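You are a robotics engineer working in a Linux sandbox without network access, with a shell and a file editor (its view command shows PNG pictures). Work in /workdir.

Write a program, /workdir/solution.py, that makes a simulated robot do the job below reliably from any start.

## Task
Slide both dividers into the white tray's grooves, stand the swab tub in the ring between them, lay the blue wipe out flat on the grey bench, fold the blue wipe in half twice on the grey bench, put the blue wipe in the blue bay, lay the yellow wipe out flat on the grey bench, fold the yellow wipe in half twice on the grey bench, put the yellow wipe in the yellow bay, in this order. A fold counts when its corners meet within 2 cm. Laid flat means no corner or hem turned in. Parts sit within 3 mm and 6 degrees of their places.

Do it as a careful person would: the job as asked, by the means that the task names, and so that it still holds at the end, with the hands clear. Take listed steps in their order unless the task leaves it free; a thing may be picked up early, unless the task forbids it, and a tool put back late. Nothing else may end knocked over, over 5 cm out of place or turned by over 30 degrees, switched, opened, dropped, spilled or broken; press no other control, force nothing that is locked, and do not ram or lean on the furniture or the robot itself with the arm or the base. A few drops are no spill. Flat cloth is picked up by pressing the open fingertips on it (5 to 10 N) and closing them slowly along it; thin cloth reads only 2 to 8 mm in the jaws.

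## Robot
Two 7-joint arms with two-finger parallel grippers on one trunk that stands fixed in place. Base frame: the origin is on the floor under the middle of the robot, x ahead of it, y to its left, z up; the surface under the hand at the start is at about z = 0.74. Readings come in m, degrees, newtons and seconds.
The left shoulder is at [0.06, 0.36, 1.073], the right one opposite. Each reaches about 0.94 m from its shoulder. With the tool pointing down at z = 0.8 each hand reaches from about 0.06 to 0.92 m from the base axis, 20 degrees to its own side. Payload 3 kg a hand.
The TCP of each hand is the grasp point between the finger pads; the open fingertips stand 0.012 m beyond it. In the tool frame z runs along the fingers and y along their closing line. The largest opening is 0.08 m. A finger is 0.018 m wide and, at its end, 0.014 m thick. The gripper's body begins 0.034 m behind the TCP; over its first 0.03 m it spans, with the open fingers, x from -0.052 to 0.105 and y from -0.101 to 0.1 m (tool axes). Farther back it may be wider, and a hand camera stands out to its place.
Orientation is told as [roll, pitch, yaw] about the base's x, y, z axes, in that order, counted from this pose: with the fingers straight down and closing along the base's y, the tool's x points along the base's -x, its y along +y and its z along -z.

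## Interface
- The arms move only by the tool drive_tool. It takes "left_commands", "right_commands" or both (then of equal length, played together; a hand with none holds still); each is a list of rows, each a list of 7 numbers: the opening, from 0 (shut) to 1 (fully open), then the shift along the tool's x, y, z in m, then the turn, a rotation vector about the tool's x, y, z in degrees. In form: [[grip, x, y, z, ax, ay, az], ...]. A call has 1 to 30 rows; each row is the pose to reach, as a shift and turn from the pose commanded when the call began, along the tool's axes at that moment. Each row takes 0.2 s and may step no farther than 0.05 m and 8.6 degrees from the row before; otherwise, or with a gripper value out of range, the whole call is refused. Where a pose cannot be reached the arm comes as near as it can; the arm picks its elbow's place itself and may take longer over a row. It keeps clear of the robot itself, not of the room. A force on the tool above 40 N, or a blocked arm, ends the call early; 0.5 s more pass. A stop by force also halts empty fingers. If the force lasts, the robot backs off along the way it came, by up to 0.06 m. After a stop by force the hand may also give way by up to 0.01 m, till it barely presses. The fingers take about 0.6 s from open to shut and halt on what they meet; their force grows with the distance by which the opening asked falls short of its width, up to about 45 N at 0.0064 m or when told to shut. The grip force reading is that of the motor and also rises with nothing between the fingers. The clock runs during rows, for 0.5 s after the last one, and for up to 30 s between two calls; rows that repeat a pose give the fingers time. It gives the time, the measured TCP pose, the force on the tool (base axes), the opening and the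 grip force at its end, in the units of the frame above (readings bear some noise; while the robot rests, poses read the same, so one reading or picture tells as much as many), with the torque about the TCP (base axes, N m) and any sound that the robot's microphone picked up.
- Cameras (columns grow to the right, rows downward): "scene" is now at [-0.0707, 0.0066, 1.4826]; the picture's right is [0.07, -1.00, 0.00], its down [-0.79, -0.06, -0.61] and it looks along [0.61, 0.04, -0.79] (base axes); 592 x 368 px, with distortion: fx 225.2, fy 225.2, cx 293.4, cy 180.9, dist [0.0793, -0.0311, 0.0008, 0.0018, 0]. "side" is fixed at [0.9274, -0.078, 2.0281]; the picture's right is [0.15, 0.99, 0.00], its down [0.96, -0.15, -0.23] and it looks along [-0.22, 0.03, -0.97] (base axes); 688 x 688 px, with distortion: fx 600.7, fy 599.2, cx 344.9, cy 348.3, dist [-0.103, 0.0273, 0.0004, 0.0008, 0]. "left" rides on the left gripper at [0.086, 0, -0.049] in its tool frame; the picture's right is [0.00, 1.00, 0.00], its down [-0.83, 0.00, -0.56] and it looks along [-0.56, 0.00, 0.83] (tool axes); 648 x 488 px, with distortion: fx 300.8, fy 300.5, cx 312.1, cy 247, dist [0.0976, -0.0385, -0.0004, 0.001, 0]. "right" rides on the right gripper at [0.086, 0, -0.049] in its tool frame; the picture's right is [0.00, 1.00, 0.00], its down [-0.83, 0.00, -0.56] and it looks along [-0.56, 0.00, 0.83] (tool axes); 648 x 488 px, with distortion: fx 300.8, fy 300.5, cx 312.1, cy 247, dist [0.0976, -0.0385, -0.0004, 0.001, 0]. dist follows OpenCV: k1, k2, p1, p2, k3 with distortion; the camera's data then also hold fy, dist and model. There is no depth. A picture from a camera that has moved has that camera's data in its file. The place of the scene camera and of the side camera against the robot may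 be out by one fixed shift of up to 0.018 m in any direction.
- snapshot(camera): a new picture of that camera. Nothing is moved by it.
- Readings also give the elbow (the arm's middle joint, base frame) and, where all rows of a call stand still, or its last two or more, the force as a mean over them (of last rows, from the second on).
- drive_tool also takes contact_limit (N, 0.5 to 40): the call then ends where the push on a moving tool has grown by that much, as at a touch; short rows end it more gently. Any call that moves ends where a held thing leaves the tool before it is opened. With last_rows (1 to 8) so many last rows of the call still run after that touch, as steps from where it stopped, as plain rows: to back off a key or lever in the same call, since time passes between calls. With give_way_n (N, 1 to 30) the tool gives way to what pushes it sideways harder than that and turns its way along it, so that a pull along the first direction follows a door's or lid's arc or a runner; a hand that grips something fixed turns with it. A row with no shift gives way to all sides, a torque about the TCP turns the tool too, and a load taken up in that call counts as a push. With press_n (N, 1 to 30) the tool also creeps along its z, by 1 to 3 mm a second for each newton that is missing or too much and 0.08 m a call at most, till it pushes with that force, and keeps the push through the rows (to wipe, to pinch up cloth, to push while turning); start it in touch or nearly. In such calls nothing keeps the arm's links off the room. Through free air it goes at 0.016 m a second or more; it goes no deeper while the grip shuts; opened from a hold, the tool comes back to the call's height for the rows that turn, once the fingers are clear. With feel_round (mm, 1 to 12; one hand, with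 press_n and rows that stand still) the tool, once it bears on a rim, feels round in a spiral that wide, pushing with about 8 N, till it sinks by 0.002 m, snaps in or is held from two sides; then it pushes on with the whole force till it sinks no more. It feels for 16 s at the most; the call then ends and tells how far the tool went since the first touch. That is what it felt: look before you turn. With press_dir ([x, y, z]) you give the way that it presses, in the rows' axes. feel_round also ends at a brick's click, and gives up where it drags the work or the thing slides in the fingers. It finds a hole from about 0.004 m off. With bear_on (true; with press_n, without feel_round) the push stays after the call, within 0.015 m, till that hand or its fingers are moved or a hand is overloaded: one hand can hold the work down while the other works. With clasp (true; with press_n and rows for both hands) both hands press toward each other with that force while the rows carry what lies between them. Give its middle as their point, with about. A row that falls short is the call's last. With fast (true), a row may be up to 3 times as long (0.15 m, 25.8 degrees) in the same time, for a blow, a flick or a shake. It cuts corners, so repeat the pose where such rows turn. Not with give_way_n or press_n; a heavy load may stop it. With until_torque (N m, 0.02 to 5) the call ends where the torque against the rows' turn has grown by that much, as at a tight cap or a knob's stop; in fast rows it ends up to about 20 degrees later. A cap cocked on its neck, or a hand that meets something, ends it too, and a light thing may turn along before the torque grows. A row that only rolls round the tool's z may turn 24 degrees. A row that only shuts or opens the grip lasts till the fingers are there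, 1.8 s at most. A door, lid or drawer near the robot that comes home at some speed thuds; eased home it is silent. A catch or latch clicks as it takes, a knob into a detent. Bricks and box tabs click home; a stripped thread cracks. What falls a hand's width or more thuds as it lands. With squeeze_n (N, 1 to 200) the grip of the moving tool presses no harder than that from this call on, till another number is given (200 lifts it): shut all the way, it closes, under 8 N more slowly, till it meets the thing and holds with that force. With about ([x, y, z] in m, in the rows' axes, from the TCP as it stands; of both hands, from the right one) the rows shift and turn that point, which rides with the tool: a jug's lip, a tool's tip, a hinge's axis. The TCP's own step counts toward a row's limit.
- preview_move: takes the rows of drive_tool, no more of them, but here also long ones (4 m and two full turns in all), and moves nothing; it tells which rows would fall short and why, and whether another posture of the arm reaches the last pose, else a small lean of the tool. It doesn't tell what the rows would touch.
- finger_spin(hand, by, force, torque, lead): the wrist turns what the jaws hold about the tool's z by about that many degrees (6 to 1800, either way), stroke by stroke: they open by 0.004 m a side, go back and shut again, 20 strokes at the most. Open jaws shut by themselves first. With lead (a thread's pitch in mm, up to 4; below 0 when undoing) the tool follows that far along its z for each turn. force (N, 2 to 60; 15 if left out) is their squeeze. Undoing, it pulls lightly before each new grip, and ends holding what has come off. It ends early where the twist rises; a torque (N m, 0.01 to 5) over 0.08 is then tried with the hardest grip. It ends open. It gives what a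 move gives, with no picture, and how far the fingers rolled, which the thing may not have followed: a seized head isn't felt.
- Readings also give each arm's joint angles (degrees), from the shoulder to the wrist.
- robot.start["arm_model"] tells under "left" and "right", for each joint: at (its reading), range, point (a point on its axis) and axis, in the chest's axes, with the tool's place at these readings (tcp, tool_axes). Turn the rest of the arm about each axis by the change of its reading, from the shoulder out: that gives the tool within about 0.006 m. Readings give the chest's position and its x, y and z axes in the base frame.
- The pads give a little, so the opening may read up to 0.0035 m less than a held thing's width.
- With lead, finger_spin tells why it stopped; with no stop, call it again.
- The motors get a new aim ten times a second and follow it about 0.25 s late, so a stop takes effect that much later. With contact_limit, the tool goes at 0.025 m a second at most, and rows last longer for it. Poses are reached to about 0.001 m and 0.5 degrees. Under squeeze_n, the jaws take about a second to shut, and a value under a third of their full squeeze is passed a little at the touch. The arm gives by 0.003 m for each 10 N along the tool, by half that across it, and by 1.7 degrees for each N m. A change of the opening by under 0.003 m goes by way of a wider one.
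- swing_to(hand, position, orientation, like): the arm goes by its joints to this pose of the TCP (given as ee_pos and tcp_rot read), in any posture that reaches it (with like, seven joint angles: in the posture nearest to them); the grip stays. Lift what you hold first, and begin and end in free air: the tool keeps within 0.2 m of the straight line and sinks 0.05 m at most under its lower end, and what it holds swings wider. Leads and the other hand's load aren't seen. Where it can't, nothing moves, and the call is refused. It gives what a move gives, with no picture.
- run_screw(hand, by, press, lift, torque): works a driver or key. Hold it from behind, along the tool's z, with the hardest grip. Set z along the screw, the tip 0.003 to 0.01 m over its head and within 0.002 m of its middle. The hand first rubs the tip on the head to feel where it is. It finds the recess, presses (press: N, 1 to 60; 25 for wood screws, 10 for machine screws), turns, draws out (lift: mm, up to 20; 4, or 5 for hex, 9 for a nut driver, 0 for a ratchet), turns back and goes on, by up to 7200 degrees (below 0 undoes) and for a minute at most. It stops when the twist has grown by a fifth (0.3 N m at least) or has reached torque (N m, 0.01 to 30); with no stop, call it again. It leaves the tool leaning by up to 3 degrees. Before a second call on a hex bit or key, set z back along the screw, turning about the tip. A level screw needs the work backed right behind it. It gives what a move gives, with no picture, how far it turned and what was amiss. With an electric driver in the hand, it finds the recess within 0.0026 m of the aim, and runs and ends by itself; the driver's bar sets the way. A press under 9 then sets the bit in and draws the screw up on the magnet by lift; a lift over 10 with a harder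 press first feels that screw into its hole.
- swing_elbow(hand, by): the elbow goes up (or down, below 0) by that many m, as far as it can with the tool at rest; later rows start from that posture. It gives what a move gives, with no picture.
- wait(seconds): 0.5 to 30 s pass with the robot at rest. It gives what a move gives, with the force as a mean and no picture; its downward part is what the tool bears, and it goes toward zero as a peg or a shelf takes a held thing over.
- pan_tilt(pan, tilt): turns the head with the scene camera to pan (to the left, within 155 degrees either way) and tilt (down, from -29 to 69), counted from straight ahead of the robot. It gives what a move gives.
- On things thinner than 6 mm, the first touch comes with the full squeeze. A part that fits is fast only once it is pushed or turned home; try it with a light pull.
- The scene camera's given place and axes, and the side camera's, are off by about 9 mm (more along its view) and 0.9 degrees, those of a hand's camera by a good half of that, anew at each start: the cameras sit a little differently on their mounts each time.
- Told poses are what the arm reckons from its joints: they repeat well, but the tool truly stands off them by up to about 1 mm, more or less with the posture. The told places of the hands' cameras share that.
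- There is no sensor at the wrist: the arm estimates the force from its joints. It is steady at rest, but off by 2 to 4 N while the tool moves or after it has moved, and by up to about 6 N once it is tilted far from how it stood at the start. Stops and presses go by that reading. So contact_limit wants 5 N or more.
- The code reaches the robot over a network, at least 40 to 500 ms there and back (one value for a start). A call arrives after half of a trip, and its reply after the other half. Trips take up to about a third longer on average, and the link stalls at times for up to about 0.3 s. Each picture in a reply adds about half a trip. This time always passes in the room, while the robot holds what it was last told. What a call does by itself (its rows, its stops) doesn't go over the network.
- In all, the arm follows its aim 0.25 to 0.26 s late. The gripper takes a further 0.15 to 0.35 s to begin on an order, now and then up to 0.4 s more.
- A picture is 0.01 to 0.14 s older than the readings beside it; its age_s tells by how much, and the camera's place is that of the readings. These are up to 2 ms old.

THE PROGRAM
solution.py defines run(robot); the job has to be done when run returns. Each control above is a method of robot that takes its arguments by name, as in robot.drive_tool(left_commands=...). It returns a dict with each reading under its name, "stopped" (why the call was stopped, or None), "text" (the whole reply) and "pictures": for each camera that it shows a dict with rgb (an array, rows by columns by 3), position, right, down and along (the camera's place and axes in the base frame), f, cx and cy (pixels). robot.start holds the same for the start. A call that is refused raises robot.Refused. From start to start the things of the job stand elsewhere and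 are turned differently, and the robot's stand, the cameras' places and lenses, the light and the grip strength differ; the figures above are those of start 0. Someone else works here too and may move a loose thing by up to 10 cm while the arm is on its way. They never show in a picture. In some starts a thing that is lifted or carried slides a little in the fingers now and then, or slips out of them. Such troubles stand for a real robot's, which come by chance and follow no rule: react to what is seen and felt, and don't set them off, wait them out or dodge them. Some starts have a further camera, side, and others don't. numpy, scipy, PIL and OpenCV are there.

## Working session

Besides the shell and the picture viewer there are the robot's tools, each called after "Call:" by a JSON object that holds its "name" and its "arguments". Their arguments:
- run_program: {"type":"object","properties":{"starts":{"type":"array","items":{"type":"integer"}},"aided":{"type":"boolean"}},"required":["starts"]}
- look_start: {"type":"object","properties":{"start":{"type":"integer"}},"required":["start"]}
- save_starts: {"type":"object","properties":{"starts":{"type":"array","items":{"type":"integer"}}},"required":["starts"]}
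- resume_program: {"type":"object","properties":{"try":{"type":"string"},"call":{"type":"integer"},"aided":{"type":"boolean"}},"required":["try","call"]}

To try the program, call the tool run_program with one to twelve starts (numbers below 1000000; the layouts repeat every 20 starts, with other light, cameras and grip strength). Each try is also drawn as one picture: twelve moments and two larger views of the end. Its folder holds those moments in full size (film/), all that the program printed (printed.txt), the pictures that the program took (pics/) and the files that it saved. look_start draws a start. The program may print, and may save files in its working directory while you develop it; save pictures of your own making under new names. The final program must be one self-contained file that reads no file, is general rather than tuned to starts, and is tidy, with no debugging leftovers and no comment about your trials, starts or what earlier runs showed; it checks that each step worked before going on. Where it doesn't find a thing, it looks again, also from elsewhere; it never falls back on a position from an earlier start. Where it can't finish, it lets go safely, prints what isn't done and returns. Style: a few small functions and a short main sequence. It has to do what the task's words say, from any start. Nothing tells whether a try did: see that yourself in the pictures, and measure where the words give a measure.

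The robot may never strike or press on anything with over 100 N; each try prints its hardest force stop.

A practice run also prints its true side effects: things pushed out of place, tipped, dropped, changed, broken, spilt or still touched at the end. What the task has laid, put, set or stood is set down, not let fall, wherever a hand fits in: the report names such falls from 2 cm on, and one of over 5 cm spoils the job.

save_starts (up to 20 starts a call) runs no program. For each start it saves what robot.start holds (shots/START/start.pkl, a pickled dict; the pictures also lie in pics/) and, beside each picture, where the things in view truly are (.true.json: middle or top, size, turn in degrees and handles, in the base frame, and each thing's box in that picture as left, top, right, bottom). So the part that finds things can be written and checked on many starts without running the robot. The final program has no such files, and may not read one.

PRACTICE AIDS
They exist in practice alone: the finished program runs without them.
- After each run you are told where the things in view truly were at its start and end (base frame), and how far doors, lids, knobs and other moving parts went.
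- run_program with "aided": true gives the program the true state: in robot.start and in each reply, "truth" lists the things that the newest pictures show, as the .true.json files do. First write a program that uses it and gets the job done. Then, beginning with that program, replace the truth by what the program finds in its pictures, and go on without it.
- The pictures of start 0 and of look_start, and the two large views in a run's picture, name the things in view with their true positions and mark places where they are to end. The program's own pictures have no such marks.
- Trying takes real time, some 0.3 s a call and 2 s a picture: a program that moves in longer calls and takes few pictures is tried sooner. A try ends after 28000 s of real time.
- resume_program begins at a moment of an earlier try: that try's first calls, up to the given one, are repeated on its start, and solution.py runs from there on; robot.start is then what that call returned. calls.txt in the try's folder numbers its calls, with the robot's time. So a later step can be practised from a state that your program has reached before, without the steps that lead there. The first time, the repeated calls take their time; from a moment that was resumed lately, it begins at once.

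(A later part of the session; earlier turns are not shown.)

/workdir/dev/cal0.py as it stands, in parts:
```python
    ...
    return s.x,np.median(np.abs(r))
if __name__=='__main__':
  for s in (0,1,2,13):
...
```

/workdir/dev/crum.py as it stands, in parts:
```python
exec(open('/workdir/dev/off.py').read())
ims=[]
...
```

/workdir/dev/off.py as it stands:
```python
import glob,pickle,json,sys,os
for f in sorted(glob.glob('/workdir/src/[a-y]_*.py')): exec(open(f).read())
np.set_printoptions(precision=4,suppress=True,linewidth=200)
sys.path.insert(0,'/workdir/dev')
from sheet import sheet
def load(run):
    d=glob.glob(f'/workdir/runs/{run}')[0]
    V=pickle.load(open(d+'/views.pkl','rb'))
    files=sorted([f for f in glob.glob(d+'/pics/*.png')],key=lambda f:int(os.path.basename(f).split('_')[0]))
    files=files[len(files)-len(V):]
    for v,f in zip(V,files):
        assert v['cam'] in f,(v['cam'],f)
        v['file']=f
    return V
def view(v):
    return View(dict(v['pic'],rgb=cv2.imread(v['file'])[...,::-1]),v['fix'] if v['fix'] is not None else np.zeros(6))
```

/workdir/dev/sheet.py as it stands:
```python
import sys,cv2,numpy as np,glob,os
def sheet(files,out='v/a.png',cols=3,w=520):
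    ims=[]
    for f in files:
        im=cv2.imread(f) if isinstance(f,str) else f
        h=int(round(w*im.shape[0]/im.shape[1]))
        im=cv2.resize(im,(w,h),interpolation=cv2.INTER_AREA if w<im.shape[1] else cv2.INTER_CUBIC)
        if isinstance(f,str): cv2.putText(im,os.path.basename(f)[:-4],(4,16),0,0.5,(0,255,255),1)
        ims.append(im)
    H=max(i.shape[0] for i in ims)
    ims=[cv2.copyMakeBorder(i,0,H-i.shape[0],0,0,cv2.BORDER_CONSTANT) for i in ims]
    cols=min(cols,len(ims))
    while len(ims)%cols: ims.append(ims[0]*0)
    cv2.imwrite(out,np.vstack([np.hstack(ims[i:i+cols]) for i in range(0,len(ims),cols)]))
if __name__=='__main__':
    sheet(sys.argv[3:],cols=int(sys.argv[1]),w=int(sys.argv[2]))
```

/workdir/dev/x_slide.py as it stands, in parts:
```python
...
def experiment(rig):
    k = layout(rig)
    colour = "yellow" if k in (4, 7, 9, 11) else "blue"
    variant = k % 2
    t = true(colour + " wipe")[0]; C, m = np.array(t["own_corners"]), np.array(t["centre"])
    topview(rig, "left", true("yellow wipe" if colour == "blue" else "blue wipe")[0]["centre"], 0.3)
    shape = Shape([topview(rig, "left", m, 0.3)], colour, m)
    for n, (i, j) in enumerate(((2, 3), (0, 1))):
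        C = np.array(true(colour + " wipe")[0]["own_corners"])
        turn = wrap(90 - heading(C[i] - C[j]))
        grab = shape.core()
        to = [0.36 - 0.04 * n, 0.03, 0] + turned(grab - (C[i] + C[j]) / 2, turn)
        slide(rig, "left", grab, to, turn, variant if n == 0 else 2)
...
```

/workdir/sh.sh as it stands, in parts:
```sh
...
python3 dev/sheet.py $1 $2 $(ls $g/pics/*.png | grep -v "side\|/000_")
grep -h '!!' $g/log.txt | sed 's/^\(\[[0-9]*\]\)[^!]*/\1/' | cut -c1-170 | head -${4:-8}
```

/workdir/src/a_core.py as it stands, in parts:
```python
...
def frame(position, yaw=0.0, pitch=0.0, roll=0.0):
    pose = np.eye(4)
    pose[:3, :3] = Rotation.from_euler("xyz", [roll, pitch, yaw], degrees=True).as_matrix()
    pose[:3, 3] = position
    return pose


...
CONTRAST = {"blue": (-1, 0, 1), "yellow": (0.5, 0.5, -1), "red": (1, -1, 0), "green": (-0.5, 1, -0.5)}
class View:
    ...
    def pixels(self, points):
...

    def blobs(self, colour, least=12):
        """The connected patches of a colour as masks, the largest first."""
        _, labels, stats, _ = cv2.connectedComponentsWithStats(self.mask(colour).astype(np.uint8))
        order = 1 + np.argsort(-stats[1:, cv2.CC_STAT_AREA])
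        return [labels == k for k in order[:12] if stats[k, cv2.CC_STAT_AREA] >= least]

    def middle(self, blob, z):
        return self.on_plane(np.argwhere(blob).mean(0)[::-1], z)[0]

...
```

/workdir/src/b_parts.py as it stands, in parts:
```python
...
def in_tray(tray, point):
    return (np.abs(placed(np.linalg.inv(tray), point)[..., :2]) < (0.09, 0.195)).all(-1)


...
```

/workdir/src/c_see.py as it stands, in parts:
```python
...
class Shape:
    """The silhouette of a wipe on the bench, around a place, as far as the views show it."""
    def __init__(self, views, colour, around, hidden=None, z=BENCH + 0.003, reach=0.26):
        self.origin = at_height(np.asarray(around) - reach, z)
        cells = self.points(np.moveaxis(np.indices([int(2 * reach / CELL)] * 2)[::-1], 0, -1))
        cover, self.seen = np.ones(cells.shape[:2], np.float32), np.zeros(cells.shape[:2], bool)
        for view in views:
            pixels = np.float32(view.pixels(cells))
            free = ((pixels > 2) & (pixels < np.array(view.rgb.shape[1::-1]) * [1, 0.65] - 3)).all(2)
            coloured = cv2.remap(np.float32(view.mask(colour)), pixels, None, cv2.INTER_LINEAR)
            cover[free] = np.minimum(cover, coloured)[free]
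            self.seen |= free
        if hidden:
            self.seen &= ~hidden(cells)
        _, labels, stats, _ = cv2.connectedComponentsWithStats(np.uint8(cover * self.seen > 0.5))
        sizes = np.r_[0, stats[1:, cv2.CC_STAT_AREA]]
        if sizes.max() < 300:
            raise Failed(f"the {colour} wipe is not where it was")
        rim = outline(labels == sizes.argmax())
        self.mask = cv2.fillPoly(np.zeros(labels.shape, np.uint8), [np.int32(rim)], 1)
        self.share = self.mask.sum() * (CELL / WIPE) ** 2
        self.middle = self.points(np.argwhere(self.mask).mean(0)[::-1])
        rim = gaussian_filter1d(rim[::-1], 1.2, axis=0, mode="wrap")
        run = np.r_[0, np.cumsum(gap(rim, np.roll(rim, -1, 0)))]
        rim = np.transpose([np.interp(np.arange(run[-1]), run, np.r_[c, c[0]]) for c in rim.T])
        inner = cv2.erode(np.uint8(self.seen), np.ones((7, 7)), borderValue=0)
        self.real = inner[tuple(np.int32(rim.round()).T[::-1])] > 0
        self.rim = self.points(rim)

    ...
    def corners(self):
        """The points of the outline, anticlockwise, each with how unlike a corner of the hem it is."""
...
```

View /workdir/v/a.png

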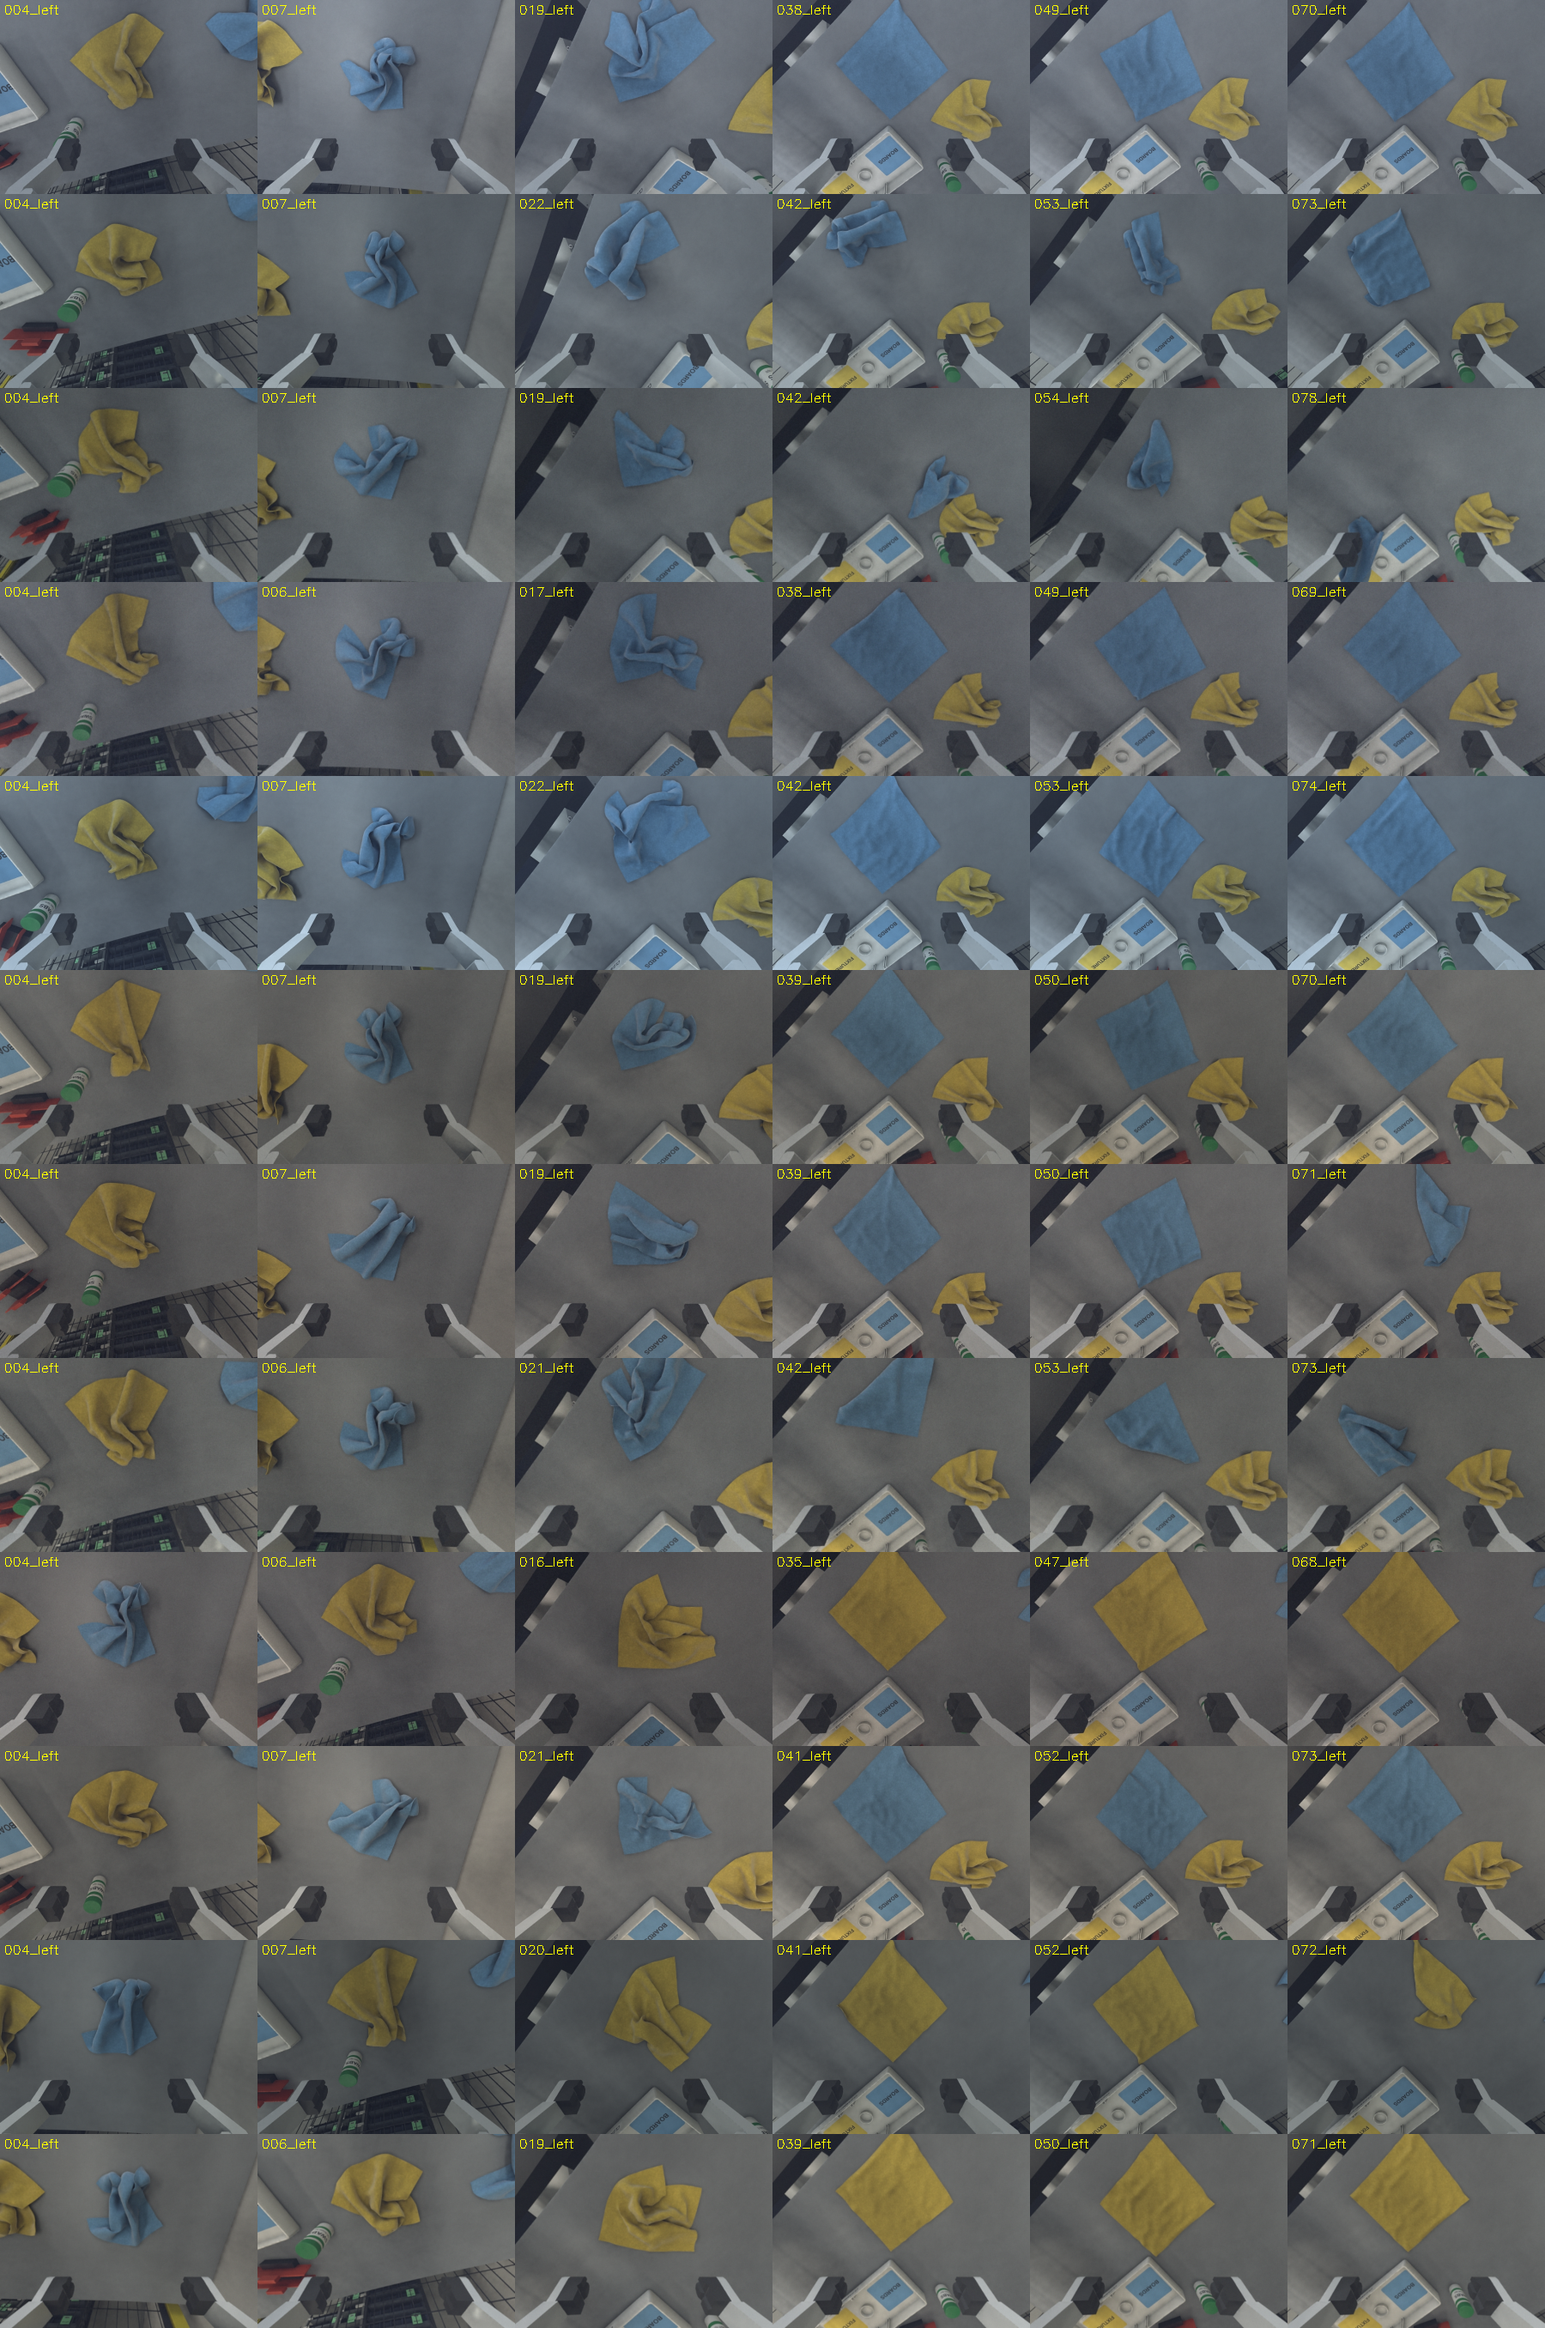

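```bash
cd /workdir && f(){ echo "== $1"; grep "^\[\($2\)\]" runs/016_start$1/log.txt | sed 's/ ey[-0-9.]*//g; s/ j\[[^]]*\]//g' | cut -c1-${3:-260}; }; grep "^\[\(19\|20\)\]" runs/016_start1/log.txt | cut -c1-300; f 14 "2[1-5]"; f 2 "4[4-9]"; f 3 "2[1-7]"; for s in 7 9; do grep -B2 -A1 "passed its" runs/016_start$s/log.txt | sed 's/ ey[-0-9.]*//g; s/ j\[[^]]*\]//g' | cut -c1-200; done
```

```text
[19] t39.1  l:[0.2995,-0.0657,0.8409][0.3,0.1,19.4] F[0.3,-1.2,2.1] w0.0399 ey0.24 j[39,15,19,139,-11,26,88]
[20] t41.5  r:[0.5084,-0.2379,0.9949][-0.3,0.0,0.0] F[0.3,1.5,0.9] w0.0801 ey-0.42 j[73,-15,-57,139,-17,50,27]  !! the right forearm leant on something, up to 24 N  !! stopped in row 1 (right hand): the arm was blocked (forearm on something outside); the commanded pose is now the measured one
== 14
[21] t30.9  l:[0.3021,0.0611,0.7551][-0.1,0.0,-41.6] F[1.0,2.7,5.2] w0.0399 r:[0.3809,-0.0452,0.7544][-0.2,0.2,114.5] F[0.3,-1.9,4.9] w0.0399
[22] t38.1  l:[0.3023,0.0599,0.7555][0.2,-0.4,-41.5] F[2.5,0.9,7.2] w0.0063 r:[0.3814,-0.045,0.7544][-0.3,0.0,114.1] F[-0.1,-1.4,5.2] w0.0048
[23] t40.7  l:[0.5974,0.117,1.0099][-0.7,-0.9,-46.2] F[1.5,-31.9,-0.5] w0.0021 r:[0.596,-0.0544,1.0105][0.5,-0.6,46.5] F[1.1,32.5,0.5] w0.0027
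[24] t41.7  l:[0.5861,0.1177,0.9886][-1.0,-0.7,-46.5] F[0.9,-9.2,-0.5] w0.0018 r:[0.5861,-0.0561,0.99][0.7,-0.7,45.8] F[0.5,7.4,2.4] w0.0024  !! stopped in row 3 (right hand): the force on the tool passed its limit at 52 N (the readings are from after the stop
[25] t44.7  l:[0.5857,0.1154,0.9909][-1.3,-0.8,-46.6] F[1.9,2.5,-0.9] w0.0399 r:[0.5859,-0.0534,0.9926][0.7,-0.7,45.8] F[-0.4,-2.8,2.3] w0.0405
== 2
[44] t87.1  l:[0.3714,0.16,0.7541][0.0,0.1,-59.4] F[-0.3,-1.2,2.1] w0.0399 r:[0.3226,-0.0484,0.754][0.2,-0.1,32.0] F[-1.4,1.7,2.4] w0.0399
[45] t88.1  l:[0.3713,0.16,0.754][0.0,0.0,-59.4] F[0.2,-0.4,3.6] w0.0399 r:[0.3225,-0.0482,0.7539][0.2,-0.1,32.0] F[-0.8,0.4,2.6] w0.0399
[46] t91.4  l:[0.3716,0.1596,0.7539][-0.2,-0.2,-59.6] F[-0.5,-1.2,7.8] w0.0023 r:[0.3222,-0.0478,0.7538][0.3,-0.2,32.0] F[-1.2,0.4,4.4] w0.0
[47] t94.2  l:[0.5995,0.131,1.0081][0.2,0.4,-45.0] F[-0.4,0.4,0.3] w0.0023 r:[0.6015,-0.0698,1.007][-0.2,0.7,45.1] F[-1.1,0.0,-1.6] w0.0
[48] t98.6  l:[0.3308,0.129,0.7545][0.0,-0.3,-45.1] F[-0.3,0.1,5.6] w0.0023 r:[0.33,-0.0692,0.7524][0.2,-0.3,44.9] F[-0.1,0.6,-0.6] w0.0
[49] t101.2  l:[0.3307,0.129,0.7552][-0.1,0.0,-45.1] F[-0.3,-0.5,-0.1] w0.0403 r:[0.3301,-0.0691,0.7524][0.2,-0.3,44.9] F[-1.2,0.2,-0.9] w0.0399
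== 3
[21] t42.9  l:[0.2769,0.0774,0.7721][0.2,-0.3,-19.8] F[0.8,-0.2,-0.4] w0.04 r:[0.3845,-0.0352,0.7729][-0.2,-0.2,116.9] F[0.7,-0.4,1.0] w0.04
[22] t44.3  l:[0.2766,0.0772,0.7551][0.1,0.1,-19.8] F[-0.3,1.9,7.3] w0.04 r:[0.3841,-0.0347,0.7539][-0.2,-0.2,116.9] F[-0.2,-1.0,9.3] w0.04
[23] t45.2  l:[0.2766,0.0772,0.7551][0.2,0.1,-19.8] F[-0.2,2.0,7.2] w0.04 r:[0.3841,-0.0346,0.754][-0.2,-0.2,116.9] F[0.3,-0.3,6.6] w0.04
[24] t53.0  l:[0.2766,0.0764,0.7554][-0.1,-0.2,-19.7] F[0.2,1.2,9.5] w0.0051 r:[0.3842,-0.0344,0.754][-0.2,0.0,117.1] F[0.3,-0.6,7.9] w0.0022
[25] t55.7  l:[0.6016,0.1316,1.0055][-0.2,0.5,-44.6] F[-1.0,-1.0,0.2] w0.0022 r:[0.6002,-0.0725,1.0065][-0.3,0.4,44.8] F[0.4,0.1,-0.5] w0.0022
[26] t59.9  l:[0.3301,0.1323,0.7547][0.2,-0.4,-45.5] F[-1.0,2.3,9.3] w0.0022 r:[0.3294,-0.0689,0.7545][0.4,-0.3,45.0] F[1.1,-1.4,3.7] w0.0022
[27] t66.7  l:[0.33,0.1324,0.7551][0.2,-0.3,-45.5] F[-1.0,0.2,0.8] w0.0403 r:[0.3298,-0.0684,0.7542][0.3,-0.4,45.0] F[-0.3,-0.4,3.7] w0.04
[21] t43.0  l:[0.3737,0.1351,0.7538][-0.3,-0.1,-58.9] F[0.7,1.1,2.5] w0.04 r:[0.3627,-0.0585,0.754][-0.1,-0.1,50.5] F[-1.8,-2.6,3.4] w0.04
[22] t44.1  l:[0.3738,0.1352,0.7537][-0.3,-0.2,-58.9] F[1.2,1.1,3.7] w0.04 r:[0.3628,-0.0584,0.754][0.0,-0.1,50.6] F[-1.1,-3.0,3.0] w0.04
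[23] t50.4  l:[0.3734,0.1353,0.754][0.1,-0.2,-58.9] F[1.9,-0.2,0.8] w0.0025 r:[0.3631,-0.058,0.7542][0.0,0.0,50.8] F[-0.4,-1.1,2.6] w0.0022  !! stopped in row 3 (left hand): the force on the tool pass
[24] t53.1  l:[0.6001,0.1309,1.0103][-0.2,-0.1,-45.3] F[1.5,0.7,-1.0] w0.0025 r:[0.6003,-0.0717,1.0102][0.3,-0.1,45.0] F[0.2,-1.5,-0.5] w0.0018
[24] t50.0  l:[0.5991,0.1318,1.0098][-0.2,-0.2,-45.2] F[-1.0,-0.8,-2.5] w0.0088 r:[0.5993,-0.071,1.0088][-0.3,-0.1,44.8] F[0.9,1.4,0.8] w0.002
[25] t54.3  l:[0.3311,0.13,0.7539][0.2,0.0,-44.7] F[-2.3,-0.6,7.8] w0.0088 r:[0.3291,-0.0719,0.7538][0.0,0.1,45.4] F[1.1,2.2,1.6] w0.002
[26] t56.2  l:[0.3312,0.1303,0.7539][0.0,-0.1,-44.8] F[-1.0,-0.4,3.4] w0.0394 r:[0.329,-0.0718,0.7538][0.0,0.0,45.4] F[0.6,1.5,2.1] w0.0398  !! stopped in row 2 (left hand): the force on the tool pass
[27] t58.3  l:[0.3105,0.1531,0.7544][0.1,-0.1,-44.8] F[0.3,0.2,-1.7] w0.0394 r:[0.3107,-0.0926,0.7542][0.0,0.0,44.8] F[2.7,1.7,0.9] w0.0398
```

```bash
cd /workdir && python3 - <<'E'
s=open('src/a_core.py').read()
s=s.replace('''    def blobs(self''','''    def cover(self, colour):
        """How much of each pixel the colour fills, from 0 to 1."""
        tint = cv2.GaussianBlur(self.rgb @ np.float32(CONTRAST[colour]) / self.rgb.sum(2), (0, 0), 0.8)
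        mask = self.mask(colour)
        full = np.median(tint[mask]) if mask.any() else 1.0
        return np.float32(np.clip(tint / full, 0, 1) * cv2.dilate(np.uint8(mask), np.ones((3, 3))))

    def blobs(self''')
open('src/a_core.py','w').write(s)
s=open('src/c_see.py').read()
s=s.replace("np.float32(view.mask(colour))","view.cover(colour)")
open('src/c_see.py','w').write(s)
E
cat > dev/corn.py <<'E'
exec(open('/workdir/dev/off.py').read())
def ortho(w,sh,size=0.36):
    g=np.arange(size/2,-size/2,-0.001)
    xs,ys=np.meshgrid(sh.middle[0]+g,sh.middle[1]+g,indexing='ij')
    px=np.float32(w.pixels(np.stack([xs,ys,xs*0+0.743],-1)))
    im=cv2.remap(np.ascontiguousarray(w.rgb[...,::-1]),px,None,cv2.INTER_CUBIC)
    im=np.uint8(np.clip(im*130/np.median(im),0,255))
    return im,(lambda p:(int((sh.middle[1]+size/2-p[1])*1000),int((sh.middle[0]+size/2-p[0])*1000)))
def draw(w,sh,C=None):
    im,P=ortho(w,sh)
    for p in sh.rim[::4]: cv2.circle(im,P(p),0,(0,255,0),-1)
    if C is not None:
        for c in C: cv2.circle(im,P(c),3,(0,0,255),-1)
    for c in sh.corners():
        cv2.line(im,P(c.tip),P(c.tip+0.022*c.inward),(255,255,255),1)
        cv2.putText(im,"%.1f"%c.flaw,P(c.tip-0.015*c.inward+[-0.005,0.015,0]),0,0.55,(0,0,0),2)
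    cv2.putText(im,"%.2f"%sh.share,(2,16),0,0.6,(0,255,255),1)
    return im
if __name__=='__main__':
    ims=[]
    tray=frame([0.64,-0.298,0.744])
    for s in (0,1,2,3,4,5,7,9,14,16,17,18):
        V=[v for v in load(f'016_start{s}') if v['cam']=='left']
        col='yellow' if s in (4,7,9) else 'blue'
        for n,v in enumerate(V[:3]):
            c=col if n else {'blue':'yellow','yellow':'blue'}[col]
            t=[t for t in v['truth'] if t['name']==c+' wipe'][0]
            w=view(v); sh=Shape([w],c,t['centre'],lambda p:in_tray(tray,p))
            ims.append(draw(w,sh,t['own_corners']))
    sheet(ims,cols=6,w=280)
E
time python3 dev/corn.py
```

```text
real	0m2.789s
user	0m2.745s
sys	0m0.346s
```

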